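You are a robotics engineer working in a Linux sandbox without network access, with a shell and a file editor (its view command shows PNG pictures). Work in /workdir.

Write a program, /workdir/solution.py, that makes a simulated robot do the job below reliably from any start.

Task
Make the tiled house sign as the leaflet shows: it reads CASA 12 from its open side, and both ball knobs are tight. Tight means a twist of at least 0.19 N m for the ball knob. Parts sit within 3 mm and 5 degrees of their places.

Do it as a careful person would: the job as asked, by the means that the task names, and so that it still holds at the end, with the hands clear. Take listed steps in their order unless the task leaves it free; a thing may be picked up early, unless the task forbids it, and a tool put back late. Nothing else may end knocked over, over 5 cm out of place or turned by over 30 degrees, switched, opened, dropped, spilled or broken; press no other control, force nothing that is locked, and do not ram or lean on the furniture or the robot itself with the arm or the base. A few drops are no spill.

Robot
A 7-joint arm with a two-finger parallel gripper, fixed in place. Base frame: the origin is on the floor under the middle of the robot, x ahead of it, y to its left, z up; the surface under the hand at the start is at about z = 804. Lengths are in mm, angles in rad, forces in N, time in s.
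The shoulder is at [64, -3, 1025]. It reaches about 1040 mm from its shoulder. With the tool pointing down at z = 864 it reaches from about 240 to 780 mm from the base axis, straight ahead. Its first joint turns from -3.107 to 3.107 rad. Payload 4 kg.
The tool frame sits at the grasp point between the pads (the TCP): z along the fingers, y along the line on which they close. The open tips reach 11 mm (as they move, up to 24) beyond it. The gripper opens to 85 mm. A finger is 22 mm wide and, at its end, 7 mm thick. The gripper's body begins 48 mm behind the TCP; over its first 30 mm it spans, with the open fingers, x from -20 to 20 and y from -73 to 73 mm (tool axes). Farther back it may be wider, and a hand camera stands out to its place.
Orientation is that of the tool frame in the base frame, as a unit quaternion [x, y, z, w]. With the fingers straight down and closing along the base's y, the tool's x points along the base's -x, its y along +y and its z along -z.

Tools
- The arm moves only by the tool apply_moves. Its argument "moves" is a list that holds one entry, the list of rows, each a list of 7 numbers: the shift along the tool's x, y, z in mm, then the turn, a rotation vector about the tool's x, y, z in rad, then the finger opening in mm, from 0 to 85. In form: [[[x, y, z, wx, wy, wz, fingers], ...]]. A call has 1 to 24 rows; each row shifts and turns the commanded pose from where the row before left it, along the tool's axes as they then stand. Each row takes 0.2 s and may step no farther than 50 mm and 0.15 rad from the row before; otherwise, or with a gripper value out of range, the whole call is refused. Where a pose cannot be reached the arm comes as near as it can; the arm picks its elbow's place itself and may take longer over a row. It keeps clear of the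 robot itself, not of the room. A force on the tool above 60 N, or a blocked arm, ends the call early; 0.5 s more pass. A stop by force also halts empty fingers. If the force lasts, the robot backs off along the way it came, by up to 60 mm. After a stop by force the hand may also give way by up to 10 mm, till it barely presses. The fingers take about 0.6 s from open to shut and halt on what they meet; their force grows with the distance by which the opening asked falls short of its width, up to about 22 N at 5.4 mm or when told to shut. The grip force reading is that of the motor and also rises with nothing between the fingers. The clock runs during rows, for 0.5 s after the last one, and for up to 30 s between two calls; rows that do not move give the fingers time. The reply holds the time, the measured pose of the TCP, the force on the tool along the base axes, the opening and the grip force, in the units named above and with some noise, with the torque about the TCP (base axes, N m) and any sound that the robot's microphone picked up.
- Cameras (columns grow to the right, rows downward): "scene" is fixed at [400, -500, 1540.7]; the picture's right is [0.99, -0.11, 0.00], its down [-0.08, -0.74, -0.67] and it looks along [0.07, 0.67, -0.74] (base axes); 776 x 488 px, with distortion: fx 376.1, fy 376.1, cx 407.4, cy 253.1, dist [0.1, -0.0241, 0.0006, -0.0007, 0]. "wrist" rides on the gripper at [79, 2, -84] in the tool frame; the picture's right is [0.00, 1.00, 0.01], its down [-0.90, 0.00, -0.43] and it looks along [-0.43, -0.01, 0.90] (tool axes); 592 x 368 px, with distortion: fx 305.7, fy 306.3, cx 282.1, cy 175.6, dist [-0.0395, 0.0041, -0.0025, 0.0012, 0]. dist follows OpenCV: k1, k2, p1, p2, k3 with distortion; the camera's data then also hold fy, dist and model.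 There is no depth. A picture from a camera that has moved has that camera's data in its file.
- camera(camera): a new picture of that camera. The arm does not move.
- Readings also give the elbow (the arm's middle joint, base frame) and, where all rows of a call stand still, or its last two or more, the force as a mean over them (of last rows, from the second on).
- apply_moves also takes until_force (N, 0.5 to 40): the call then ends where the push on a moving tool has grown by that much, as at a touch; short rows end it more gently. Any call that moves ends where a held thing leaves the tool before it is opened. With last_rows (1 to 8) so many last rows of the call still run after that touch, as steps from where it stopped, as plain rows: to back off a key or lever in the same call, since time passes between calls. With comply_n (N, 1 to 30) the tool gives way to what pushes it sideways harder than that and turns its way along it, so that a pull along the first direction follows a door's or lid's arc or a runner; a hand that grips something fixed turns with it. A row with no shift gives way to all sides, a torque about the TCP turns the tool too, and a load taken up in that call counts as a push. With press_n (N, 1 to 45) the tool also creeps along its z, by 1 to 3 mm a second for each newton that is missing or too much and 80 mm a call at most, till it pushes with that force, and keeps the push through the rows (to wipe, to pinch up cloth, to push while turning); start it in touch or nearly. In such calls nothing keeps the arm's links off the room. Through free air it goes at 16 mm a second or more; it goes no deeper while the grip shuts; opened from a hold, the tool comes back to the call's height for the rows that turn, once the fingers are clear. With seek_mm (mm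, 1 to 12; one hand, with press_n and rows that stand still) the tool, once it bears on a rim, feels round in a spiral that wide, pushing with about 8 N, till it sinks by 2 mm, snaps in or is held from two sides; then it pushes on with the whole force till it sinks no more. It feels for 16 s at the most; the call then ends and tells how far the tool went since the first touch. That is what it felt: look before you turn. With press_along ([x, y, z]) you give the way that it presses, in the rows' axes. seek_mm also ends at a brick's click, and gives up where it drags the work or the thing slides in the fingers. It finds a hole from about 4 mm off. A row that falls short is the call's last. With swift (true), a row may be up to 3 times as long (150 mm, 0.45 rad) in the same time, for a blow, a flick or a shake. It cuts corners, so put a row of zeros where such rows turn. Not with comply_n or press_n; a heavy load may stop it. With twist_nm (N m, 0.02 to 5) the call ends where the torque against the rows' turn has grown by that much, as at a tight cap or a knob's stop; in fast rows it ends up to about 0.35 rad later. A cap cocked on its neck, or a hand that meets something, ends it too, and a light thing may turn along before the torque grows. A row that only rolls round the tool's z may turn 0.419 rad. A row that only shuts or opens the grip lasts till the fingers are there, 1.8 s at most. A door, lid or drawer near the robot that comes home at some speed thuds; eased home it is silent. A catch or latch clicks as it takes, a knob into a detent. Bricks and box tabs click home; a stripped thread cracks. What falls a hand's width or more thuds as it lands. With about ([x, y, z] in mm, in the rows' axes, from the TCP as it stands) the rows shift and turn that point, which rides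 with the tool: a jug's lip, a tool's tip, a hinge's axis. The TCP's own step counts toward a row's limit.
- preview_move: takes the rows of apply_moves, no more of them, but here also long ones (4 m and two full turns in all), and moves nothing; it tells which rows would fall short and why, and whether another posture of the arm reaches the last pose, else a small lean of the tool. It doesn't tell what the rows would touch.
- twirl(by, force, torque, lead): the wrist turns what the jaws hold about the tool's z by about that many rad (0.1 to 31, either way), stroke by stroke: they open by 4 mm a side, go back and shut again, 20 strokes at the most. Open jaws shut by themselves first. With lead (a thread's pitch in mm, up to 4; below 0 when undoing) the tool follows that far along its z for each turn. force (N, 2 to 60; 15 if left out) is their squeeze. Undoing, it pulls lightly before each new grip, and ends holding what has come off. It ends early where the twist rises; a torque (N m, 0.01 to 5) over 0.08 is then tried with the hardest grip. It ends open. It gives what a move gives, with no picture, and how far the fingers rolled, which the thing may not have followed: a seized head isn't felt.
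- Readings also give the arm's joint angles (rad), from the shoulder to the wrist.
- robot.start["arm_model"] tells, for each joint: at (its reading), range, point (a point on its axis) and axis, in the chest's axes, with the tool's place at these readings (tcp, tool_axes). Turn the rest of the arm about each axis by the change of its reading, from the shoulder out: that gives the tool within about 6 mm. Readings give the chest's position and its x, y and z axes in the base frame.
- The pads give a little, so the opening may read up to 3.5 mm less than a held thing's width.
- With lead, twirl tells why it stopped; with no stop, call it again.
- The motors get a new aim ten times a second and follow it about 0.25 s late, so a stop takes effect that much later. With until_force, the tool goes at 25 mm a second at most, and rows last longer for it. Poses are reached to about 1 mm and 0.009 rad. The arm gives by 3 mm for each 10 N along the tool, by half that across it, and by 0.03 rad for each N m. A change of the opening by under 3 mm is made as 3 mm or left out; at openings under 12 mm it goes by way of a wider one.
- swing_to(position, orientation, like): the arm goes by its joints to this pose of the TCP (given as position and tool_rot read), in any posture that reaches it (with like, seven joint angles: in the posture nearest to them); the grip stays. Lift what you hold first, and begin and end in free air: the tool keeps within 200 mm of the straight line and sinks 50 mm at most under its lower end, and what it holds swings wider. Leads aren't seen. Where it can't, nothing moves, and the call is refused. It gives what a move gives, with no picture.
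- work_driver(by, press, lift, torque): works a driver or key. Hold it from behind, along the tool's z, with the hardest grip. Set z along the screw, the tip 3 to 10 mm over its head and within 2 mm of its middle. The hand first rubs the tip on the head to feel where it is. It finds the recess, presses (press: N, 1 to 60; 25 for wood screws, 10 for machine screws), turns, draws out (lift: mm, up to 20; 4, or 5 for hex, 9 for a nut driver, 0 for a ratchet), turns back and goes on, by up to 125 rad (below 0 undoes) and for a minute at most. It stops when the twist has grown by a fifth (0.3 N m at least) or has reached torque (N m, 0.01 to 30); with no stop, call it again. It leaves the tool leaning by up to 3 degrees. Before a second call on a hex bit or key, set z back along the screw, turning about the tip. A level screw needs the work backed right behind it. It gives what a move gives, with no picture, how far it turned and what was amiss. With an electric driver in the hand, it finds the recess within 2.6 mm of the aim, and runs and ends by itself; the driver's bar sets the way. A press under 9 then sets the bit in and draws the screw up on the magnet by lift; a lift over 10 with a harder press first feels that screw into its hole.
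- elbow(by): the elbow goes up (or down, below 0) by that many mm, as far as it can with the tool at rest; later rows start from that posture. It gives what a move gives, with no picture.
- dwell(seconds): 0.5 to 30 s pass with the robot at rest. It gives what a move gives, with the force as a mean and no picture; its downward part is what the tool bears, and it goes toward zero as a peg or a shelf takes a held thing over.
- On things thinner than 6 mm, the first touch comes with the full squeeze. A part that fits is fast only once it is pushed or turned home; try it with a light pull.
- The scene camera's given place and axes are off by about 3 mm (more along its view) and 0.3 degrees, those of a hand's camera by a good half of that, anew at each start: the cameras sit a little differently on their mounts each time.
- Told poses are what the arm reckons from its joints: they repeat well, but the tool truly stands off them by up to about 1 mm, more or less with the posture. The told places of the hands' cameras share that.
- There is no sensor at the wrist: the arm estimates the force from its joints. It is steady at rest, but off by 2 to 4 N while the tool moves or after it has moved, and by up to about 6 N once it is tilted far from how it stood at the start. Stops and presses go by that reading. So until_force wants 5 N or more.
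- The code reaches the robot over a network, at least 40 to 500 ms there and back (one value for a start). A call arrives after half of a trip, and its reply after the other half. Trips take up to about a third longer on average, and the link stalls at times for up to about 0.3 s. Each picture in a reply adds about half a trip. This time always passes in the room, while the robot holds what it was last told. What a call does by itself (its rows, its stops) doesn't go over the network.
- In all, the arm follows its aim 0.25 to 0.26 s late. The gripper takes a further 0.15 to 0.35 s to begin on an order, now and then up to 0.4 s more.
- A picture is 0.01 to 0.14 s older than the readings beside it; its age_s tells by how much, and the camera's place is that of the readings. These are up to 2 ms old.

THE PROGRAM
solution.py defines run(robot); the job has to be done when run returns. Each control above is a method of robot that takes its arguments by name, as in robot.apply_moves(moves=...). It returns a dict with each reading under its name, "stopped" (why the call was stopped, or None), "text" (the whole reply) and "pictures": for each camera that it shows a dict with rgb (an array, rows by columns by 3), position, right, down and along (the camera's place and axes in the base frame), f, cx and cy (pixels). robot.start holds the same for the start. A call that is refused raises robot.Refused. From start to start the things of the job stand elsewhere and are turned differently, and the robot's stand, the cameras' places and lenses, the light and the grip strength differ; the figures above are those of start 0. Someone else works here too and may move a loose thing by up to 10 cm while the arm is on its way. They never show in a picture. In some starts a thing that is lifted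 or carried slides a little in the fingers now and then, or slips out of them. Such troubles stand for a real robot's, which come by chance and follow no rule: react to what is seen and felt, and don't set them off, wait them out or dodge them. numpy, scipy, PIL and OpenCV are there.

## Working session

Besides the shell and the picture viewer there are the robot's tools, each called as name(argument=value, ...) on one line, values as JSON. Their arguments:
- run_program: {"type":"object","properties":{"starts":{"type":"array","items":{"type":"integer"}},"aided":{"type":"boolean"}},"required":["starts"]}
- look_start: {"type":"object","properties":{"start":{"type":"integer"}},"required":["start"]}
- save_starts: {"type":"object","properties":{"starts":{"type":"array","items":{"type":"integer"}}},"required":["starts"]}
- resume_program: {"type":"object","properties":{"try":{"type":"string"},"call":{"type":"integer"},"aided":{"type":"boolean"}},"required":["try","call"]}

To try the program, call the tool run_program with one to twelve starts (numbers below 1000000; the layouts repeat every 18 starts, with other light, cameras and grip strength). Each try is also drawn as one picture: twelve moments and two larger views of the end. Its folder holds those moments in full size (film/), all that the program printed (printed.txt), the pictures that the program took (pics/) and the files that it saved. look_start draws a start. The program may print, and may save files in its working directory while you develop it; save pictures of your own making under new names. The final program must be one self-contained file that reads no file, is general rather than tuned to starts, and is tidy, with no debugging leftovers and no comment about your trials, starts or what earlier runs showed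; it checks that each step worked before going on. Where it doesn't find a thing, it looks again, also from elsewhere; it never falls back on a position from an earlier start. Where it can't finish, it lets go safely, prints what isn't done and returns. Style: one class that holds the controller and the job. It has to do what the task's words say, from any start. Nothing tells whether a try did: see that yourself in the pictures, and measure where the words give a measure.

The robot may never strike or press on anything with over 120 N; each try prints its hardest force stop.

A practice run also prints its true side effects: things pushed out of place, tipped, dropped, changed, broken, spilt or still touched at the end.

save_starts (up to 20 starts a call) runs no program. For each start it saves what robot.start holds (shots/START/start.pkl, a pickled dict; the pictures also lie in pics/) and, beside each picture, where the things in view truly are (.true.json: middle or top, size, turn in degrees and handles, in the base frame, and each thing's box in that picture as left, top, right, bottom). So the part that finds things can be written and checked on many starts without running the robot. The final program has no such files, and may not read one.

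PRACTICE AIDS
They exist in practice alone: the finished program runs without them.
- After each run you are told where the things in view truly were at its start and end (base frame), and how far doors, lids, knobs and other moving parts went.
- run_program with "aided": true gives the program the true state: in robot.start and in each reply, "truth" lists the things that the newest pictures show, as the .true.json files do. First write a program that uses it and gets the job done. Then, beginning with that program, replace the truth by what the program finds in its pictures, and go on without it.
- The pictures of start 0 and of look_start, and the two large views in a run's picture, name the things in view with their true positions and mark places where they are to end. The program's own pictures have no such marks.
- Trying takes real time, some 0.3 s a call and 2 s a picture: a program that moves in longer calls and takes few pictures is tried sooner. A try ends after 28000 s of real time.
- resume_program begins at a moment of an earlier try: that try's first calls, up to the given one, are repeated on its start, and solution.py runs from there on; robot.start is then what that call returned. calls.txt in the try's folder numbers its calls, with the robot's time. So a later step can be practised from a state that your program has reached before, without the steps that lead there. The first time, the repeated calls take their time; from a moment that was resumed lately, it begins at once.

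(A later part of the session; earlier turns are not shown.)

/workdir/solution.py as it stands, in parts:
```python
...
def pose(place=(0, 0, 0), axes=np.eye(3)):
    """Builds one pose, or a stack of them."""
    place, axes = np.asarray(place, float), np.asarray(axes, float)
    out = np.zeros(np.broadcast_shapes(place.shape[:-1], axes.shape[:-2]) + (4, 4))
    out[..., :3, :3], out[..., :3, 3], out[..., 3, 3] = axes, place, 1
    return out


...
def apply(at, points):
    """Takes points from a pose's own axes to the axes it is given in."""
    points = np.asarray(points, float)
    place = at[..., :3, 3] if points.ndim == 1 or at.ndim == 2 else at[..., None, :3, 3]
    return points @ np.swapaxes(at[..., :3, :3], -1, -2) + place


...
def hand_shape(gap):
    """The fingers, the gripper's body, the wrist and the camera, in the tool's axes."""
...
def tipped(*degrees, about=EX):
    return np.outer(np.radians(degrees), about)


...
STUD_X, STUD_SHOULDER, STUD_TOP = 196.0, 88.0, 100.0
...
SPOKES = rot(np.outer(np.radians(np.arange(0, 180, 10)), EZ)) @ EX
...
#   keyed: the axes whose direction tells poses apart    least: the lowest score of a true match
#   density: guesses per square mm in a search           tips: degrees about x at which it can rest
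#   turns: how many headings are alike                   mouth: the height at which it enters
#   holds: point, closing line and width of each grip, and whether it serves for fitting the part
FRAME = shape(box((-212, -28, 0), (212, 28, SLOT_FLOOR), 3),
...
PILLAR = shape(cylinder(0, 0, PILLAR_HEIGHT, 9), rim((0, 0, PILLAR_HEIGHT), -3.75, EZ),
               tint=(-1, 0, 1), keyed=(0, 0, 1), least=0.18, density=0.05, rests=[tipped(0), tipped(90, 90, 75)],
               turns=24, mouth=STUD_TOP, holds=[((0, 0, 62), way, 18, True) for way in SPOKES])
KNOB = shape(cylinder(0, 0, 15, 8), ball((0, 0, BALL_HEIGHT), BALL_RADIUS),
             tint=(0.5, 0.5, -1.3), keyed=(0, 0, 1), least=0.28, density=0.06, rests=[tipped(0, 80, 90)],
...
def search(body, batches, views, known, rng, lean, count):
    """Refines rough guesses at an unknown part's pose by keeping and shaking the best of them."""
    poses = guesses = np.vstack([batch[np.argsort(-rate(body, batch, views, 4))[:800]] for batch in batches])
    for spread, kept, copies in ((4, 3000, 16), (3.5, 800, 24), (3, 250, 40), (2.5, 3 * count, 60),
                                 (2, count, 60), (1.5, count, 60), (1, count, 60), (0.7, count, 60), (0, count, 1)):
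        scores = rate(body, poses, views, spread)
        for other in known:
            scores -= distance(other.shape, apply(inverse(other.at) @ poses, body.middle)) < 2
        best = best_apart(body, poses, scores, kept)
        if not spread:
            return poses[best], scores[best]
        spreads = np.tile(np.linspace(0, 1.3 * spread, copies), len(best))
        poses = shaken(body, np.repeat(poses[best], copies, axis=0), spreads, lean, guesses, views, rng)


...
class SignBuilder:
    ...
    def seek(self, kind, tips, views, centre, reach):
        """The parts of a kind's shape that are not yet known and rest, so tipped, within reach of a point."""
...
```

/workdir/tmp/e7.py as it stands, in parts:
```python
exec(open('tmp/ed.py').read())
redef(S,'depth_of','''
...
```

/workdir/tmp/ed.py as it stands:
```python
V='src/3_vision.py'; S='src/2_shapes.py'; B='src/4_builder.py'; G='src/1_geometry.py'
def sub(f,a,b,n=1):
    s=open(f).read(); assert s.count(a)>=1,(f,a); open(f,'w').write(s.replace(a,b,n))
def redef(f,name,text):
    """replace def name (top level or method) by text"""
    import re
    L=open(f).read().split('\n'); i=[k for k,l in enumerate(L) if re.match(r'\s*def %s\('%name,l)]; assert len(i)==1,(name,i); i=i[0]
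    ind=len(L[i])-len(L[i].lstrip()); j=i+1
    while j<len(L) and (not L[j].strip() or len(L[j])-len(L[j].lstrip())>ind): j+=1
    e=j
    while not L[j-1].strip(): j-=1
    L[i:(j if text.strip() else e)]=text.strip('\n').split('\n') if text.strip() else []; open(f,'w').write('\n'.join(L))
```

```bash
cd /workdir && sed -n 1,380p src/4_builder.py
```

```text
# ----------------------------------------------------------------------------- the job

TOUCH = 6.0          # N that count as a touch
BUMP = 18.0          # N that count as being held up
TIGHT = 0.19         # N m that a knob has to bear
WRIST_GIVE = 0.03    # rad for each N m
THREAD_PITCH = 1.0
BENCH_GUESS = 802.0
TOURS = [(0, 0), (70, 100), (-60, 50)]     # how far outward and how much closer each look round goes


def stands(part):
    """Whether a part stands upright on a flat foot, so that one view fixes its pose."""
    return part.kind not in ("knob", "rail") and tilt_of(part.at) < 0.05 and not part.misses


class SignBuilder:
    """Finds the parts and builds the sign in the leaflet's order.  Setbacks raise RuntimeError."""

    def __init__(self, robot):
        self.robot = robot
        self.rng = np.random.default_rng(0)
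        self.arm = measure_arm(robot.start)
        self.note(robot.start)
        self.camera = inverse(self.tool) @ camera_pose(robot.start["pictures"]["wrist"])
        self.mount = np.eye(4)
        self.opening = 85.0
        self.bench = BENCH_GUESS
        self.frame = self.site = self.held = self.tile_back = None
        self.parts, self.scenery, self.views, self.closeups = [], [], [], []

    # Moving

    def note(self, reply):
        self.reply = reply
        self.tool = pose(reply["position"], Rotation.from_quat(reply["tool_rot"]).as_matrix())
        self.joints = np.array(reply["joint angles"])

    def follow(self, path, **limits):
        """Runs through poses that begin with the present one; tells whether it got to the end."""
        steps = inverse(path[:-1]) @ path[1:]
        rows = np.c_[steps[:, :3, 3], rotvec(steps[:, :3, :3]), np.full(len(steps), self.opening)]
        for k in range(0, len(rows), 24):
            self.note(self.robot.apply_moves(moves=[rows[k:k + 24].tolist()], **limits))
            self.check_grip()
            if self.reply["stopped"] or "out of reach" in self.reply["text"]:
                return False
        return True

    def move(self, target, step=45.0, turn=0.145, **limits):
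        return self.follow(path_between(self.tool, target, step, turn), **limits)

    def feel(self, target, step):
        """Goes toward a pose until the hand touches; a stop is tried again, since the force is noisy."""
        for attempt in range(4):
            start = self.tool
            if self.move(target, 1.5 if attempt == 1 else step, until_force=TOUCH):
                return
            if attempt and norm((self.tool - start)[:3, 3]) < 1.5:
                return

    def swing(self, target, like):
        self.note(self.robot.swing_to(
            position=target[:3, 3].tolist(), like=like.tolist(),
            orientation=Rotation.from_matrix(target[:3, :3]).as_quat().tolist()))
        self.check_grip()

    def within_reach(self, tool):
        """A pose with its fingers righted, or leaning outward, just as far as the arm needs."""
        heading, lean = split_turn(tool[:3, :3])
        hinge = unit(np.cross(tool[:3, 3] - self.arm.shoulder, EZ))
        righted, outward = combos(np.linspace(0, 1, 11), np.arange(0, 0.7, 0.02))
        changes = np.outer(outward, hinge) - np.outer(righted, lean)
        tools = pose(tool[:3, 3], rot(lean + changes) @ pointing(np.degrees(heading)))
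        lacking = np.maximum(0.1 - slack(self.arm, tools)[:, :6].min(1), 0)
        return tools[np.argmin(norm(changes) + 20 * lacking)]

    def overhead(self, tool, extra=0.0):
        """A pose raised until the hand and its load pass over everything on the bench."""
        points = hand_shape(self.held.width if self.held else 0).corners.reshape(-1, 3)
        if self.held:
            points = np.vstack([points, apply(self.held.grip, self.held.shape.corners.reshape(-1, 3))])
        tops = [apply(part.at, part.shape.corners)[..., 2].max() for part in self.others(self.held)]
        ceiling = max(tops, default=self.bench + 150) + (28 if self.held else 14) + extra
        return self.within_reach(raised(tool, ceiling - (points @ tool[2, :3]).min()))

    def travel(self, target):
        """Goes up, across and down to a pose, turning the way that the last joint allows."""
        drift = abs(self.joints[2]) if abs(self.joints[2]) > 0.55 else 0.0
        start, end = self.overhead(self.tool, min(25 * drift ** 2, 50)), self.overhead(target)
        if start[2, 3] > self.tool[2, 3] + 3:
            self.move(start, 35.0)
        if drift:
            with suppress(self.robot.Refused):
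                self.swing(start, posture(self.arm, start))
        paths = [path_between(self.tool, end, 45.0, 0.145, laps) for laps in (0, -1, 1)]
        rolls = [np.unwrap([self.joints[6], *posture(self.arm, path)[:, 6]]) for path in paths]
        if not self.follow(paths[np.argmin([np.abs(roll).max() for roll in rolls])]):
            if self.reply["stopped"]:
                raise RuntimeError("the way was blocked")
            self.move(self.overhead(self.tool, 50))
            self.swing(self.overhead(target, 50), posture(self.arm, end))
            self.move(end)
        if not np.allclose(end, target) and not self.move(target, 15.0, until_force=BUMP):
            raise RuntimeError("a pose was not reached")

    def settle(self, target):
        """Closes in on a near pose by the joints, since rows leave very small steps out."""
        self.swing(target, self.joints)

    def pause(self):
        self.note(self.robot.dwell(seconds=0.5))
        self.check_grip()

    def set_fingers(self, opening):
        self.opening = float(np.clip(opening, 0, 85))
        self.follow(np.array([self.tool] * 3))

    def check_grip(self):
        if self.held:
            self.held.at = self.tool @ self.held.grip
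            if self.reply["finger_gap"] < self.held.width - 4:
                self.held = None
                raise RuntimeError("the part slipped out of the fingers")

    def effort(self, tools, origin):
        """A cost of going from some joint angles to tool poses; infinite where they are out of reach."""
        spare = slack(self.arm, tools).min(-1)
        way = np.abs(posture(self.arm, tools) - origin)[..., 4:].sum(-1)
        return np.where(spare > 0, 0.15 * way + 4 * np.maximum(0.3 - spare, 0), np.inf)

    # Looking

    def others(self, part):
        return [other for other in self.parts if other is not part]

    def picture(self):
        self.pause()
        picture = self.robot.camera(camera="wrist")["pictures"]["wrist"]
        gap = self.held.width if self.held else self.reply["finger_gap"]
        return make_view(picture, self.tool, gap, self.mount)

    def look(self, target, eyes, penalties=0.0):
        """Takes a picture of a point from the best of some camera places, or as near to it as it can.

        A held part is not turned, and the camera looks past it.
        """
        eyes = np.atleast_2d(eyes)
        inward = np.arange(0, 240, 20.0 if len(eyes) == 1 else 120.0)
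        penalties = (np.zeros(len(eyes)) + penalties + inward[:, None] / 25).ravel()
        eyes = (eyes + inward[:, None, None] * unit((self.arm.shoulder - eyes) * [1, 1, 0])).reshape(-1, 3)
        axes = pointing(*combos(np.arange(0, 360, 15), np.arange(-40, 21, 10), (-20, 0, 20)))
        if self.held:
            axes = self.tool[None, :3, :3]
        tools = pose(eyes[:, None] - axes @ self.camera[:3, 3], axes)
        seen = np.einsum("...ji,...j->...i", axes @ self.camera[:3, :3], (target - eyes)[:, None])
        right, down = np.moveaxis(seen[..., :2] / np.maximum(seen[..., 2:], 1), -1, 0)
        off = np.hypot(1.5 * (np.abs(right) - 0.4) if self.held else 0.7 * right, down + 0.1)
        costs = (penalties[:, None] + 8 * off ** 2 + 40 * np.maximum(off - 0.45, 0)
                 + tilt_of(tools) + self.effort(tools, self.joints)
                 + np.maximum(self.bench + 160 - tools[..., 2, 3], 0) / 10)
        hand = hand_shape(85)
        for k in np.argsort(costs, axis=None)[:300]:
            tool = self.overhead(tools.reshape(-1, 4, 4)[k])
            if clearance(hand, tool, self.scenery) > 20:
                if not self.held:
                    self.opening = 85.0
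                self.travel(tool)
                return self.picture()
        raise RuntimeError("there is no place to look from")

    def look_at(self, part):
        """Takes close pictures of a part, from places that differ and where little hides it."""
        if part.shape.half[0] > 100:
            nearer = np.copysign(150, apply(inverse(part.at), self.tool[:3, 3])[0])
            targets = apply(part.at, np.outer([nearer, 0, -nearer], EX))
        else:
            targets = [middle_of(part)] * (1 if stands(part) else 2)
        angle, away = combos(np.radians(np.arange(0, 360, 30)), (60, 95, 125))
        points = apply(part.at, part.shape.edges[::len(part.shape.edges) // 30, :3])
        near, views = [other for other in self.others(part) if other is not self.held], []
        for target in targets:
            eyes = np.c_[target[:2] + away[:, None] * np.c_[np.cos(angle), np.sin(angle)],
                         0 * away + self.bench + 260]
            penalties = np.array([[hidden(Record(at=pose(eye)), points, near, onward).mean()
                                   for onward in (False, True)] for eye in eyes]) @ [4.0, 2.0]
            if part.shape is TILE:
                penalties += 12 * unit(eyes - target) @ part.at[:3, 1]
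            if part.shape is PILLAR:
                penalties += 12 * np.abs(unit(eyes - target) @ part.at[:3, 2])
            for view in views:
                penalties += np.maximum(150 - norm(eyes - view.at[:3, 3]), 0) / 40
            views.append(self.look(target, eyes, penalties))
        return views

    def seek(self, kind, tips, views, centre, reach):
        """The parts of a kind's shape that are not yet known and rest, so tipped, within reach of a point."""
        body = self.tile_back if kind in DESIGNS and tips[0, 0] > 0 else SHAPES[kind]
        if body is FRAME:
            levels, lean = ([0], 0) if self.frame else (np.arange(-15, 16, 3), 0.02)
        elif tips.any() and body is not KNOB:
            levels, lean = [0, 0, 3, 6, 8, 8, 11, 14, 18, 18], 1
        else:
            levels, lean = [0, RACK_HEIGHT, RACK_HEIGHT], 0.5 * tips.any()
            levels += [RAIL_SEAT + RAIL_THICKNESS for part in self.parts if part.shape is RAIL and part.home]
        area, levels = centre[:2] + np.outer([-1, 1], reach), self.bench + np.array(levels)
        number = int(body.density * np.prod(area[1] - area[0]))
        guesses = resting_poses(body, area, levels, tips, number, self.rng)
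        count = 6 + 4 * sum(SHAPES[name] is SHAPES[kind] for name, _ in STEPS)
        known = self.others(self.held) + self.scenery
        return detect(body, kind, guesses, levels, views, known, self.rng, lean, count)

    def find_frame(self):
        """Sweeps over the bench from high up until the frame is seen."""
        axes = pointing(180, -25)
        for ahead in (520, 600, 440):
            for y in sorted(range(-330, 471, 200), reverse=bool(self.tool[1, 3] > 70)):
                self.travel(self.within_reach(pose([ahead, y, 1210] - axes @ self.camera[:3, 3], axes)))
                self.views.append(self.picture())
            for frame in self.seek("frame", tipped(0), self.views, np.array([560, 50]), (300, 450)):
                if frame.at[0, 1] < 0:
                    frame.at = spun(frame.at, 2)[1]
                return frame
        raise RuntimeError("the frame was not found")

    def look_over_site(self, swerve, closer):
        """Pictures both racks from behind and from in front, and the frame's near side."""
        behind, before = 130 - closer, closer - 300
        stops = [((440, behind, 260), (380, -60, 45)), ((290, behind, 260), (330, -60, 45)),
                 ((440, before, 270), (380, -90, 45)), ((290, before, 270), (330, -90, 45)),
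                 ((130, -130, 260), (130, 0, 20))]
        first = 1 if apply(inverse(self.site), self.tool[:3, 3])[0] > 0 else -1
        views = []
        for side, way in ((first, stops), (-first, stops[::-1])):
            for eye, target in way:
                places = np.multiply([target, eye + swerve * EX], [side, 1, 1])
                views.append(self.look(*apply(self.site, places)))
        return views

    def missing(self, body=None):
        """The kinds of the parts that are not known, of one shape or of all."""
        kinds = Counter(kind for kind, _ in STEPS) - Counter(part.kind for part in self.parts)
        return [kind for kind in kinds.elements() if body is None or SHAPES[kind] is body]

    def take_stock(self, views, fallen, centre=None, reach=(280, 640)):
        """Adds the missing parts that the views show, if so asked also those that have fallen over."""
        centre = apply(self.site, (0, -110, 0)) if centre is None else centre
        for body in (PILLAR, KNOB, RAIL, TILE):
            found = [part for tips in body.rests[:None if fallen else 1] for kind in self.missing(body)[:1]
                     for part in self.seek(kind, tips, views, centre, reach)]
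            for part in sorted(found, key=lambda part: -part.surety):
                if part.kind in self.missing() and not overlaps(part, self.parts):
                    part.named = not (fallen and body is TILE)
                    self.parts.append(part)

    def calibrate(self):
        leeways = [[3, 3, 3, 0.001, 0.001, 0.02] if part is self.frame else
                   [2, 2, 0.5, 0.002, 0.002, 0.05] if part.kind not in ("knob", "rail") else
                   [2, 2, 2, 0.05, 0.05, 0.02] for part in self.parts]
        self.mount = self.mount @ calibrate(self.parts, leeways, self.views)
        self.frame.at = pose(self.frame.at[:3, 3], rot(EZ * yaw_of(self.frame.at[:3, 0])))
        self.bench = self.frame.at[2, 3]

    def survey(self):
        """Finds the frame, its open side and the parts."""
        self.views = [make_view(self.robot.start["pictures"]["wrist"], self.tool, 85.0, self.mount)]
        self.frame = self.find_frame()
        self.parts, self.site, self.bench = [self.frame], self.frame.at, self.frame.at[2, 3]
        self.scenery = [Record(shape=LEAFLET, at=self.site @ pose((0, 70, 0), rot(-EX * np.pi / 6)))]
        for tour in TOURS:
            self.views += self.look_over_site(*tour)
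            if tour == TOURS[0] and ribbing(self.frame.at, self.views) < 0.04:
                self.frame.at = spun(self.frame.at, 2)[1]
            self.calibrate()
            self.take_stock(self.views[-20:], tour == TOURS[-1])
            self.tile_back = tile_back([part for part in self.parts if part.shape is TILE], self.views)
            if not self.missing():
                break
        self.calibrate()
        return True

    def still_there(self, part, views):
        """Refits a part in new views; tells whether it is where it was thought to be."""
        face_down = part.shape is TILE and part.at[2, 1] > 0.3
        trial = Record(shape=self.tile_back if face_down else part.shape, at=part.at, kind=part.kind)
        lean = 0 if stands(part) or len(views) == 1 else 0.5
        support = refit(trial, views, self.others(part), lean, (6, 4, 3))
        ways = trial.at @ TILE_ENDS[:1 if part.named else 2]
        if trial.shape is TILE:
            scores = likeness(ways, views)
            way, design = np.unravel_index(scores.argmax(), scores.shape)
            trial.at, trial.kind = ways[way], part.kind if part.named else DESIGNS[design]
            support += max(scores.max() - TILE.least, 0) - 0.35 * (len(part.misses) > 1)
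            alike = scores.max() > 0.5 and DESIGNS[design] == trial.kind if scores.any() else part.named
        else:
            alike = support > 0.62 or rate(trial.shape, trial.at[None], views, 0)[0] > trial.shape.least / 2
        if face_down:
            trial.at = ways[roughness(apply(ways, TILE_STAMP), views).mean(1).argmax()]
        if not alike or support < 0.42 or norm(middle_of(trial) - middle_of(part)) > 12 * min(support, 0.8):
            return False
        part.at, part.kind, part.named = trial.at, trial.kind, part.named or not face_down
        return True

    def look_round(self, part, angles):
        """Pictures the place where a part was, from farther off."""
        centre = np.append(middle_of(part)[:2], self.bench + 30)
        return [self.look(centre, centre + [170 * np.cos(angle), 170 * np.sin(angle), 270])
                for angle in np.radians(angles)]

    def find(self, part):
        """Tells whether a part is where it was thought to be; if not, looks for it farther and farther round."""
        views = self.closeups = self.look_at(part)
        home, others = self.homes(part)[0], self.others(part)
        if norm((middle_of(part) - home[:3, 3])[:2]) < 12:
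            part.at = max(part.at, *home @ part.shape.perches,
                          key=lambda at: refit(Record(shape=part.shape, at=at), views, others, 0, (6, 3)))
        if self.still_there(part, views):
            return True
        if self.is_home(part):
            self.find_frame_again()
        for angles in ((0, 180), (60, 120, 240, 300)):
            views += self.look_round(part, angles)
            self.parts = self.others(part)
            if self.still_there(part, views):
                self.parts.append(part)
                return True
            self.take_stock(views, True, middle_of(part), (160, 160))
            if part.kind not in self.missing():
                break
        return False

    def find_frame_again(self):
        """Brings the frame's pose up to date, and with it those of the parts that are in it."""
        frame, before = self.frame, self.frame.at
        riders = [part for part in self.others(self.held) if part.home and self.is_home(part)]
        views = self.look_at(frame)
        if not self.still_there(frame, views):
            views += self.look_round(frame, (120, 240))
            everything = self.parts
            self.parts = [part for part in everything if not any(part is own for own in [frame, *riders])]
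            matches = self.seek("frame", tipped(0), views, before[:3, 3], (160, 160))
            self.parts = everything
            if not matches:
                raise RuntimeError("the frame is nowhere to be seen")
            frame.at = matches[0].at
        heading = frame.at[:3, 0] * np.sign(frame.at[:3, 0] @ before[:3, 0])
        frame.at = pose([*frame.at[:2, 3], self.bench], rot(EZ * yaw_of(heading)))
        for rider in riders:
            rider.at = frame.at @ inverse(before) @ rider.at

    def choose(self, kind, home):
        """The part that is to go to a place; the whole bench is searched again if none is known."""
        for tour in (None, *TOURS):
            if tour:
                self.take_stock(self.look_over_site(*tour), True)
            spare = [part for part in self.parts if part.kind == kind and part.home in (None, home)]
            if spare:
                return min(spare, key=lambda part: (
                    part.home is None, norm(part.at[:3, 3] - apply(self.frame.at, home))))
        raise LookupError("it is nowhere to be seen")

    # Handling

    def plan_grasp(self, part, goals, fitting):
        """The best way to take a part so that the hand can also bring it to one of some poses."""
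        floor = np.clip(lowest(part.shape, part.at), self.bench, self.bench + RACK_HEIGHT + 1)
        options = []
        for hold in part.shape.holds:
            if fitting and not hold[3]:
                continue
            tools = grasps(part, hold, floor)
            onward = self.placing_costs(part, inverse(tools)[:, None] @ part.at, hold[2], goals, fitting)
            costs = (self.effort(tools, self.joints) + self.effort(shifted(tools, 35 * EZ), self.joints)
                     + 3 * tilt_of(tools) ** 2 + onward.min(1, initial=np.inf)
                     + 0.15 * np.maximum(8 - cover(hold, part.at, tools), 0))
            for missed in part.misses:
                change = inverse(missed.tool) @ tools
                costs += 2 * np.maximum(1 - norm(rotvec(change[:, :3, :3]) * [1.5, 0.5, 1.5])
                                        - norm(np.subtract(hold[0], missed.hold[0])) / 20, 0)
            options += [Record(cost=cost, tool=tool, hold=hold) for cost, tool in zip(costs, tools)]
```

```bash
cd /workdir && sed -n 380,700p src/4_builder.py; cat harness.py; cat build.sh
```

```text
            options += [Record(cost=cost, tool=tool, hold=hold) for cost, tool in zip(costs, tools)]
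        near = [other for other in self.others(part)
                if distance(other.shape, apply(inverse(other.at), part.at[:3, 3])) < 300] + self.scenery
        best = Record(cost=np.inf)
        for option in sorted(options, key=lambda option: option.cost)[:800]:
            way = shifted(option.tool, np.outer([0, 15, 35, 60], EZ))
            for play in (16, 8):
                cost, gap = option.cost + (16 - play) / 16, option.hold[2] + play
                if cost < best.cost:
                    room = clearance(hand_shape(gap), way, near)
                    cost += 0.4 * max(6 - room, 0) + 20 * max(1.5 - room, 0)
                    cost += 7 * min(clutter(option.tool, gap, self.bench, self.closeups), 0.6) ** 2
                    if cost < best.cost:
                        best = Record(cost=cost, tool=option.tool, hold=option.hold, play=play)
        if best.cost > 60:
            raise RuntimeError("the hand cannot get at it")
        return best

    def placing_costs(self, part, grips, width, goals, fitting):
        """Costs of bringing a part to goals; lying is a last resort, and then best across the arm."""
        tools = goals @ inverse(grips)
        rise = part.shape.mouth - part.home[2] + 28 if fitting else 60
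        costs = self.effort(tools, 0) + self.effort(shifted(tools, rise * EZ), 0) + tilt_of(tools) ** 2
        bottom = tools[..., 2, 3] + (tools[..., 2, :3] @ hand_shape(width + 6).corners.reshape(-1, 3).T).min(-1)
        endwise = np.abs((goals[:, :2, 2] * unit(goals[:, :2, 3])).sum(1))
        costs += np.maximum(self.bench + 32 - bottom, 0) / 8 + 6 * (goals[:, 2, 2] < 0.99) + 4 * endwise
        allowed = (bottom > self.bench + 1) & (np.abs(tools[..., 2, 1]) < 0.8)
        if fitting and part.shape is KNOB:
            costs += 100 * tilt_of(tools)
        return np.where(allowed, costs, np.inf)

    def aim(self, part, plan):
        """Brings the open fingers over a part and, by a last look at it, squarely over a standing one."""
        over, at, upright = shifted(plan.tool, 36 * EZ), part.at, stands(part)
        self.travel(over)
        self.settle(over)
        view = self.picture()
        part.misses.append(plan)
        if len(part.misses) == 1 and not self.still_there(part, [view]):
            raise RuntimeError("it is not under the hand")
        if upright:
            refit(part, [*self.closeups, view], self.others(part), 0, (4, 3))
            self.settle(part.at @ inverse(at) @ over)
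        else:
            part.at = at

    def grasp(self, part, goals, fitting):
        """Comes down on a part and shuts the fingers on it."""
        plan = self.plan_grasp(part, goals, fitting)
        point, closing, width, _ = plan.hold
        self.opening = width + plan.play
        self.aim(part, plan)
        before, at = self.tool, part.at
        self.feel(shifted(self.tool, -36 * EZ), 5.0)
        if self.reply["stopped"]:
            self.move(shifted(self.tool, 1.5 * EZ))
        if cover(plan.hold, at, self.tool) > cover(plan.hold, at, plan.tool) / 3:
            self.set_fingers(0)
            if -3.6 < self.reply["finger_gap"] - width < 1.5:
                grip = inverse(self.tool) @ at
                line = grip[:3, :3] @ closing
                axes = rot(np.cross(line, EY * np.sign(line[1]))) @ grip[:3, :3]
                part.pinch = apply(grip, point) * [1, 0, 1]
                part.first_grip = part.grip = pose(part.pinch - axes @ point, axes)
                part.width, part.source, part.misses = width, at, []
                self.held = part
                return
            self.set_fingers(width + plan.play)
        self.move(before, 15.0)
        raise RuntimeError("the fingers did not get hold of it")

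    def pick(self, part, goals, fitting):
        """Takes a part and lifts it; a knob that sits badly on its stud is undone first."""
        self.grasp(part, goals, fitting)
        if part.shape is KNOB and norm((part.at - self.homes(part)[0])[:3, 3]) < 12:
            for _ in range(4):
                self.note(self.robot.twirl(by=-31.0, force=15.0, lead=-THREAD_PITCH))
                if self.reply["finger_gap"] < part.width + 1.5:
                    break
        if not self.move(shifted(self.tool, 24 * EZ), 5.0, until_force=BUMP):
            self.release()
            raise RuntimeError("it is stuck")

    def release(self, play=12):
        """Opens the fingers a little and lifts them off."""
        part, self.held = self.held, None
        self.set_fingers(part.width + play)
        self.move(shifted(self.tool, 30 * EZ), 10.0)

    def best_goal(self, goals, fitting):
        """The pose for the held part that the arm reaches best, with room for the fingers to open."""
        part = self.held
        tools = goals @ inverse(part.grip)
        costs = (self.placing_costs(part, part.grip, part.width, goals, fitting)
                 + self.effort(tools, self.joints) + np.arange(len(goals)) // 24 * 0.05)
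        hand, near = hand_shape(part.width + 12), self.others(part) + self.scenery
        choices = np.argsort(costs)[:60]
        rooms = [clearance(hand, shifted(tools[k], np.outer([0, 60], EZ)), near) for k in choices]
        return goals[choices[np.argmin(costs[choices] + np.maximum(8 - np.array(rooms), 0))]]

    def measure_grip(self, views):
        """Sees how the held part sits between the pads."""
        part, closing = self.held, self.tool[:3, 1]
        level = unit(np.cross(closing, EZ))
        pinch = pose(apply(self.tool, part.pinch), np.column_stack([level, closing, np.cross(level, closing)]))
        part.at = self.tool @ part.first_grip
        fit_in_hand(part, views, pinch, self.rng)
        part.grip = inverse(self.tool) @ part.at

    def hover(self, at):
        """Carries the held part to a pose, seeing it against two backgrounds, and returns both views."""
        views = []
        for short in (70, 0):
            self.travel(shifted(at, -short * self.site[:3, 1]) @ inverse(self.held.grip))
            views.append(self.picture())
        self.measure_grip(views)
        return views

    def lower(self, height, step):
        """Lowers the held part until it touches or is at a height; tells whether it got there."""
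        self.feel(shifted(self.tool, (height - self.held.at[2, 3]) * EZ), step)
        return self.held.at[2, 3] < height + 2

    def free_spots(self, part):
        """Bare places on the bench before the frame, the best first; further tries get other ones."""
        along, ahead = combos(np.arange(-220, 221, 20), np.arange(-240, -69, 10))
        spots = apply(self.site, np.c_[along, ahead, 0 * along]) * [1, 1, 0] + self.bench * EZ
        patch = combos(np.arange(-24, 25, 4), np.arange(-24, 25, 4), [0]).T
        costs = 8 * np.maximum(roughness(spots[:, None] + patch, self.views).max(1), 0.12)
        costs += self.rng.uniform(0, part.tries - 1, len(spots))
        for other in self.others(part):
            costs += np.maximum(110 - distance(other.shape, apply(inverse(other.at), spots)), 0) / 60
        return spots[np.argsort(costs + norm(spots - part.at[:3, 3]) / 1500)[:12]]

    def stopovers(self, part):
        """Poses to put a part down in before it is taken again: lying, or upright."""
        spots = self.free_spots(part)
        axes = (part.source if self.held else part.at)[:3, :3]
        lying = pose(axes=axes if axes[2, 2] > -0.8 else rot(EY * np.pi / 2)) @ pose(-part.shape.middle)
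        lying = spun(pose(spots[0]), 24) @ shifted(lying, (4 - lowest(part.shape, lying)) * EZ)
        if part.shape is KNOB:
            spots = apply(self.frame.at, part.home * combos((0.75, 0.65), [1], [1]).T)
        return np.vstack([lying, *[spun(pose(spot), 24) for spot in spots]])

    def stand_up(self, part):
        """Sets a lying part upright on a free place; if it is too hemmed in for that, lays it there."""
        goals = self.stopovers(part)
        if not self.held:
            self.pick(part, goals[:48], False)
        self.set_down(self.best_goal(goals, False))

    def set_down(self, goal):
        part = self.held
        self.travel(shifted(goal, 25 * EZ) @ inverse(part.grip))
        self.settle(shifted(goal, 25 * EZ) @ inverse(part.grip))
        if self.lower(goal[2, 3] + 4, 5.0):
            self.lower(goal[2, 3] - 0.5, 1.5)
        self.release()
        part.at = goal

    def tip_up(self, rail):
        """Rolls a rail that lies on its side until it drops flat, on the patch that it covered before."""
        rail.at = max(spun(rail.at, 2), key=lambda at: at[2, 1])
        hinge, tilt = rail.at @ pose(-RAIL.half[1] * EY), np.arctan2(*rail.at[2, 1:3])
        angles = np.append(np.linspace(0, tilt - 0.9, 14), tilt)
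        slides = np.outer(np.minimum(angles / angles[-2], 1), 28 * unit(rail.at[:3, 2] * [1, 1, 0]))
        rolls = shifted(hinge @ pose(axes=rot(np.outer(angles, -EX))) @ inverse(hinge), slides)
        leaning, flat = rolls[-2:] @ rail.at
        self.grasp(rail, leaning[None], False)
        self.follow(rolls[:-1] @ self.tool)
        self.held, rail.at = None, flat
        self.set_fingers(rail.width + 8)
        self.move(self.tool @ pose(-35 * EZ), 4.0)

    def homes(self, part):
        return spun(self.frame.at @ pose(part.home), part.shape.turns)

    def line_up(self, part):
        """Holds a part right over its place, by one picture of both, and returns that place."""
        goal = self.best_goal(self.homes(part), True)
        rise = (STUD_TOP + 28 - part.home[2]) * EZ
        views = self.hover(shifted(goal, rise))
        frame = Record(shape=FRAME, at=self.frame.at)
        leeway = [0.6, 1.5, 0.1, 0.0005, 0.0005, 0.002]
        if fit(frame, views, self.others(self.frame), leeway, goal, (6, 3)) < 0.4:
            self.find_frame_again()
            raise RuntimeError("the frame has been moved")
        goal = frame.at @ inverse(self.frame.at) @ goal
        self.settle(shifted(goal, (part.shape.mouth + 26 - part.home[2]) * EZ) @ inverse(part.grip))
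        return goal

    def insert(self, part):
        """Lowers the held part into its place, feeling round for the way where it catches."""
        goal = self.line_up(part)
        seat, mouth = goal[2, 3] + 0.6, self.bench + part.shape.mouth
        narrows = min(mouth, self.bench + STUD_SHOULDER)
        if self.lower(mouth + 4, 5.0) and self.lower(narrows - 5, 1.5):
            self.lower(seat, 5.0)
        hung = mouth - 2.5 if part.shape is KNOB else seat + (narrows - seat) / 4
        caught = part.at[2, 3] > hung
        for _ in range(3):
            height = part.at[2, 3]
            if height > hung:
                self.follow(np.array([self.tool] * 3), press_n=4.0, seek_mm=3.0,
                            press_along=(-self.tool[2, :3]).tolist())
            if part.at[2, 3] > height - 1:
                break
        if part.at[2, 3] > (mouth - 5 if part.shape is RAIL else hung):
            self.move(shifted(self.tool, (mouth + 28 - part.at[2, 3]) * EZ), 5.0)
        elif part.shape is KNOB:
            self.tighten(part)
        else:
            self.release()
            part.at = goal
        if caught:
            self.find_frame_again()
        if self.held:
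            raise RuntimeError("it did not go in")

    def twist(self, width):
        """Turns a knob with the hardest grip and returns the twist that it bore, by the wrist's give."""
        twists = []
        for angle in (0.5, 0.12, 0.12):
            self.set_fingers(0)
            self.move(self.tool @ pose(axes=rot(angle * EZ)), turn=0.06)
            self.pause()
            wound = self.joints[6]
            self.set_fingers(width + 12)
            twists.append((wound - self.joints[6]) / WRIST_GIVE)
            self.move(self.tool @ pose(axes=rot(-angle * EZ)))
        return np.median(twists)

    def tighten(self, knob):
        """Turns a knob that is held on its stud until it is tight; an early stop raises the torque asked."""
        self.held, knob.at, checks = None, self.homes(knob)[0], 0
        for _ in range(8):
            torque = TIGHT * (1.4 + 0.25 * min(checks, 3))
            self.note(self.robot.twirl(by=31.0, force=15.0, torque=torque, lead=THREAD_PITCH))
            self.opening = knob.width + 12
            checks += bool(checks or self.reply["stopped"])
            knob.tight = checks > 0 and self.twist(knob.width) >= TIGHT
            if knob.tight:
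                break
        self.move(shifted(self.tool, 30 * EZ), 10.0)

    def is_home(self, part):
        homes, body = self.homes(part), part.shape
        ends = body.middle + np.outer([-1, 1], body.half * body.keyed * EX)
        off = norm(apply(homes, ends) - apply(part.at, ends)).max(1).min()
        return off < 2.9 and part.at[2, 2] > np.cos(0.12)

    # The steps

    def work_on(self, kind, home):
        """Does the next thing that brings a part nearer to a place; tells whether it is seen there."""
        part = self.held or self.choose(kind, home)
        part.home = home
        if len(part.misses) > 7:
            self.parts = self.others(part)
            self.scenery.append(part)
            raise RuntimeError("what was taken for it cannot be picked up")
        if not self.held:
            if not self.find(part):
                raise RuntimeError("it is no longer where it was")
            if part.kind != kind:
                part.home = None
                raise RuntimeError("the tile that was turned up is another one")
            if self.is_home(part):
                if part.shape is not KNOB or part.tight:
                    return True
                self.grasp(part, self.homes(part), True)
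                self.tighten(part)
                return False
            part.upset, part.tries = part.at[2, 2] < 0.82 or not part.named, 0
            if not part.upset:
                self.pick(part, self.homes(part), True)
        part.tries += 1
        if part.tries > 3:
            self.set_down(part.source)
        elif not part.upset:
            self.insert(part)
        elif part.shape is RAIL:
            self.tip_up(part)
        else:
            self.stand_up(part)
        return False

    def withdraw(self):
        """Puts down what is still held and takes the hand clear of the work."""
        if self.held:
            self.set_down(self.held.source)
        return self.move(self.overhead(self.tool, 60))

    def persist(self, name, attempts, action, *arguments):
        """Repeats an action through its setbacks until it tells that it is done."""
        for _ in range(attempts):
            try:
                if action(*arguments):
                    return True
            except (RuntimeError, ValueError, self.robot.Refused) as setback:
                print(f"{name}: {setback}")
            except LookupError as loss:
                print(f"{name}: {loss}")
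                break
        return False

    def build(self):
        steps = list(STEPS)
        if self.persist("survey", 3, self.survey):
            while steps and self.persist(steps[0][0], 20, self.work_on, *steps[0]):
                steps.pop(0)
        self.persist("withdrawal", 3, self.withdraw)
        print("Not done: " + ", ".join(kind for kind, _ in steps) if steps else "The sign is finished.")


def run(robot):
    SignBuilder(robot).build()


# ---- practice harness
import pickle as _pk, time as _tm, traceback as _tb, copy as _cp
np.set_printoptions(suppress=True,precision=2,linewidth=200)
_L=open('log.txt','w'); _S=[]; _B=[None]; _N=[0]; _CK={}
def _log(*a): __import__('builtins').print(*a,file=_L); _L.flush()
class _R:
    def __init__(s,r): s.r=r; s.start=r.start; s.Refused=r.Refused
    def __getattr__(s,n):
        def f(**k):
            _N[0]+=1
            if n=='apply_moves': _meddle(_B[0],k)
            try: o=getattr(s.r,n)(**k)
            except s.r.Refused as e: _log('  #%d REFUSED'%_N[0],n,e); raise
            b=_B[0]
            if n=='camera':
                _S.append(dict(pictures=o['pictures'],pose={k:v for k,v in b.reply.items() if k not in('pictures','truth')},truth=o.get('truth'),mount=b.mount,held=b.held and b.held.kind,parts=[(p.kind,p.at,p is b.held) for p in b.parts],pinch=b.held and b.held.pinch)); _log('  #%d PIC %d'%(_N[0],len(_S)-1))
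            elif n!='dwell':
                extra=[l for l in o['text'].split('\n') if not l.startswith(('time_s','position','tool_rot','wrist_f','moment','finger_gap','grip_f','joint','elbow','chest'))]
                _log('  #%d %.1f'%(_N[0],o['time_s']),n[:5],len(k['moves'][0]) if 'moves' in k else '',{a:v for a,v in k.items() if a not in('moves','like','position','orientation')} or '',o['position'],'F',o['wrist_force'],'Mz',o['moment'][2],'gap',o['finger_gap'],'q3,7',o['joint angles'][2],o['joint angles'][6],*extra)
            return o
        return f
def _wrap(n):
    g=getattr(SignBuilder,n)
    def f(s,*a,**k):
        if n in('work_on','tighten','withdraw'):
            _CK[_N[0]]=_pk.dumps(dict(tile_back=s.tile_back,mount=s.mount,bench=s.bench,site=s.site,arm=s.arm,camera=s.camera,opening=s.opening,parts=[dict({k:v for k,v in vars(p).items() if k not in('shape','views')},misses=[],held=p is s.held) for p in s.parts]))
        t=_tm.process_time(); _log('>',n,*[getattr(x,'kind',x if isinstance(x,(str,tuple)) else '') for x in a],'call',_N[0])
        try: r=g(s,*a,**k)
        except Exception as e: _log('!',n,repr(e),'' if isinstance(e,RuntimeError) else _tb.format_exc()[-500:]); raise
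        p=a[0] if a and hasattr(a[0],'kind') else None
        if n in('still_there','find','is_home','plan_grasp','seek','twist') or _tm.process_time()-t>3:
            _log('<',n,'%.1fs'%(_tm.process_time()-t),r if isinstance(r,(bool,float,np.bool_)) else [(x.kind,round(x.surety,2),x.at[:3,3].round().tolist(),round(np.degrees(tilt_of(x.at)))) for x in r] if n=='seek' else (round(r.cost,1),r.play,'tilt',round(np.degrees(tilt_of(r.tool)))) if n=='plan_grasp' else '',*((p.at[:3,3],'tilt %.1f'%np.degrees(tilt_of(p.at)),'in frame',apply(inverse(s.frame.at),p.at[:3,3])) if p and n=='find' else ()))
        return r
    setattr(SignBuilder,n,f)
for _n in 'survey seek still_there find plan_grasp pick stand_up insert tighten work_on withdraw find_frame_again tip_up set_down twist release inspect'.split():
    if hasattr(SignBuilder,_n): _wrap(_n)
_fit=fit
def fit(part,views,others,leeway,about=None,*a,**k):
    b=part.at; A=b if about is None else about; r=_fit(part,views,others,leeway,about,*a,**k); D=inverse(A)@part.at@inverse(b)@A
    if len(views)<4 and len(a)<2: _log('    fit',([k for k in SHAPES if SHAPES[k] is part.shape]+['back'])[0].replace('lemon','tile'),'%.2f'%r,D[:3,3],(rotvec(D[:3,:3])*1000).round(1))
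    return r
_fih=fit_in_hand
def fit_in_hand(part,view,A,rng):
    b=part.at; r=_fih(part,view,A,rng); D=inverse(A)@part.at@inverse(b)@A; _S[-1]['hand']=part.at
    _log('    hand',part.kind,'0.00',D[:3,3],(rotvec(D[:3,:3])*1000).round(1),'foot',(part.at-b)[:3,3]@A[:3,:3]); return r
def _restore(robot,ck):
    d=_pk.loads(ck); b=SignBuilder.__new__(SignBuilder); b.robot=robot; b.rng=np.random.default_rng(0); b.note(robot.start); b.held=None; b.views=[]
    P=d.pop('parts'); vars(b).update(d); b.parts=[]
    for p in P:
        h=p.pop('held'); b.parts.append(Record(shape=SHAPES[p['kind']],**{'named':True,'tight':False,**p}))
        if h: b.held=b.parts[-1]
        if p['kind']=='frame': b.frame=b.parts[-1]
    b.scenery=[Record(shape=LEAFLET,at=b.site@pose((0,70,0),rot(-EX*np.pi/6)))]; _B[0]=b
    return b
def _meddle(b,k): pass
def print(*a):
    _log('PRINT',*a); _P.append(' '.join(map(str,a)))
_P=[]
def _main(robot):
    _B[0]=SignBuilder(robot); _B[0].build()
def run(robot):
    try: _main(_R(robot))
    except Exception: print(_tb.format_exc()[-900:]); _log(_tb.format_exc())
    finally:
        __import__('builtins').print('; '.join('%s x%d'%(k[:(900 if 'Error' in k else 40)],v) for k,v in Counter(_P).items())[-900:])
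        _pk.dump(_S,open('shots.pkl','wb')); _pk.dump(_CK,open('ck.pkl','wb')); _log('cpu',_tm.process_time()); _L.close()
#!/bin/bash
# build.sh [extra files]: solution.py = src + harness (+extras);  build.sh final: src only
cd /workdir; if [ "$1" = final ]; then cat src/[0-8]_*.py > solution.py; else cat src/[0-8]_*.py harness.py "$@" > solution.py; fi; python3 -m py_compile solution.py
```

```bash
cd /workdir && cat > tmp/e8.py <<'EOF'
exec(open('tmp/ed.py').read())
sub(B,'''            matches = self.seek("frame", tipped(0), views, before[:3, 3], (160, 160))
            self.parts = everything
            if not matches:
''','''            matches = self.seek("frame", tipped(0), views, before[:3, 3], (110, 110))
            self.parts = everything
            if not matches or matches[0].surety < 0.68:
''')
sub(S,'''#   density: guesses per square mm in a search           tips: degrees about x at which it can rest
#   turns: how many headings are alike                   mouth: the height at which it enters
''','''#   density: guesses per square mm in a search           rests: groups of tilts at which it can lie
#   turns: how many headings are alike                   mouth: the height at which it enters
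#   perches: where it can sit or hang over its place     colour: its own colour, where that is known
''')
EOF
python3 tmp/e8.py; ./build.sh final; awk 'length>110{print FILENAME": "FNR": "length}' solution.py; python3 -m pyflakes solution.py 2>&1 | head; for n in $(grep -oP '^\s*def \K\w+' solution.py) $(grep -oP '^[A-Z_]+(?= =|,)' solution.py); do c=$(grep -cw "$n" solution.py); [ $c -lt 2 ] && echo unused $n; done; ./build.sh && python3 tmp/smoke.py 13 job
```

```text
solution.py: 326: 113
solution.py: 662: 116
solution.py: 1087: 113
solution.py: 1179: 112
solution.py: 1260: 111
python3.13: No module named pyflakes
unused __init__
unused run
The sign is finished. x1
```

```bash
cd /workdir && cat > tmp/e9.py <<'EOF'
exec(open('tmp/ed.py').read())
sub(S,'''               tint=(-1, 0, 1), keyed=(0, 0, 1), least=0.18, density=0.05, rests=[tipped(0), tipped(90, 90, 75)],
               turns=24, mouth=STUD_TOP, holds=[((0, 0, 62), way, 18, True) for way in SPOKES])''','''               tint=(-1, 0, 1), keyed=(0, 0, 1), least=0.18, density=0.05,
               rests=[tipped(0), tipped(90, 90, 75)], turns=24, mouth=STUD_TOP,
               holds=[((0, 0, 62), way, 18, True) for way in SPOKES])''')
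sub(V,'''                                 (2, count, 60), (1.5, count, 60), (1, count, 60), (0.7, count, 60), (0, count, 1)):''','''                                 *[(fine, count, 60) for fine in (2, 1.5, 1, 0.7)], (0, count, 1)):''')
sub(B,'''"""Tells whether a part is where it was thought to be; if not, looks for it farther and farther round."""''','''"""Tells whether a part is where it was thought to be; if not, looks for it farther round."""''')
sub(B,'''        bottom = tools[..., 2, 3] + (tools[..., 2, :3] @ hand_shape(width + 6).corners.reshape(-1, 3).T).min(-1)
''','''        corners = hand_shape(width + 6).corners.reshape(-1, 3)
        bottom = tools[..., 2, 3] + (tools[..., 2, :3] @ corners.T).min(-1)
''')
sub(B,'''        pinch = pose(apply(self.tool, part.pinch), np.column_stack([level, closing, np.cross(level, closing)]))
''','''        axes = np.column_stack([level, closing, np.cross(level, closing)])
        pinch = pose(apply(self.tool, part.pinch), axes)
''')
EOF
python3 tmp/e9.py; ./build.sh final; awk 'length>110{print FILENAME": "FNR": "length}' solution.py; ./build.sh && python3 tmp/smoke.py 13 job; cp -r src tmp/src_v9
```

```text
The sign is finished. x1
```

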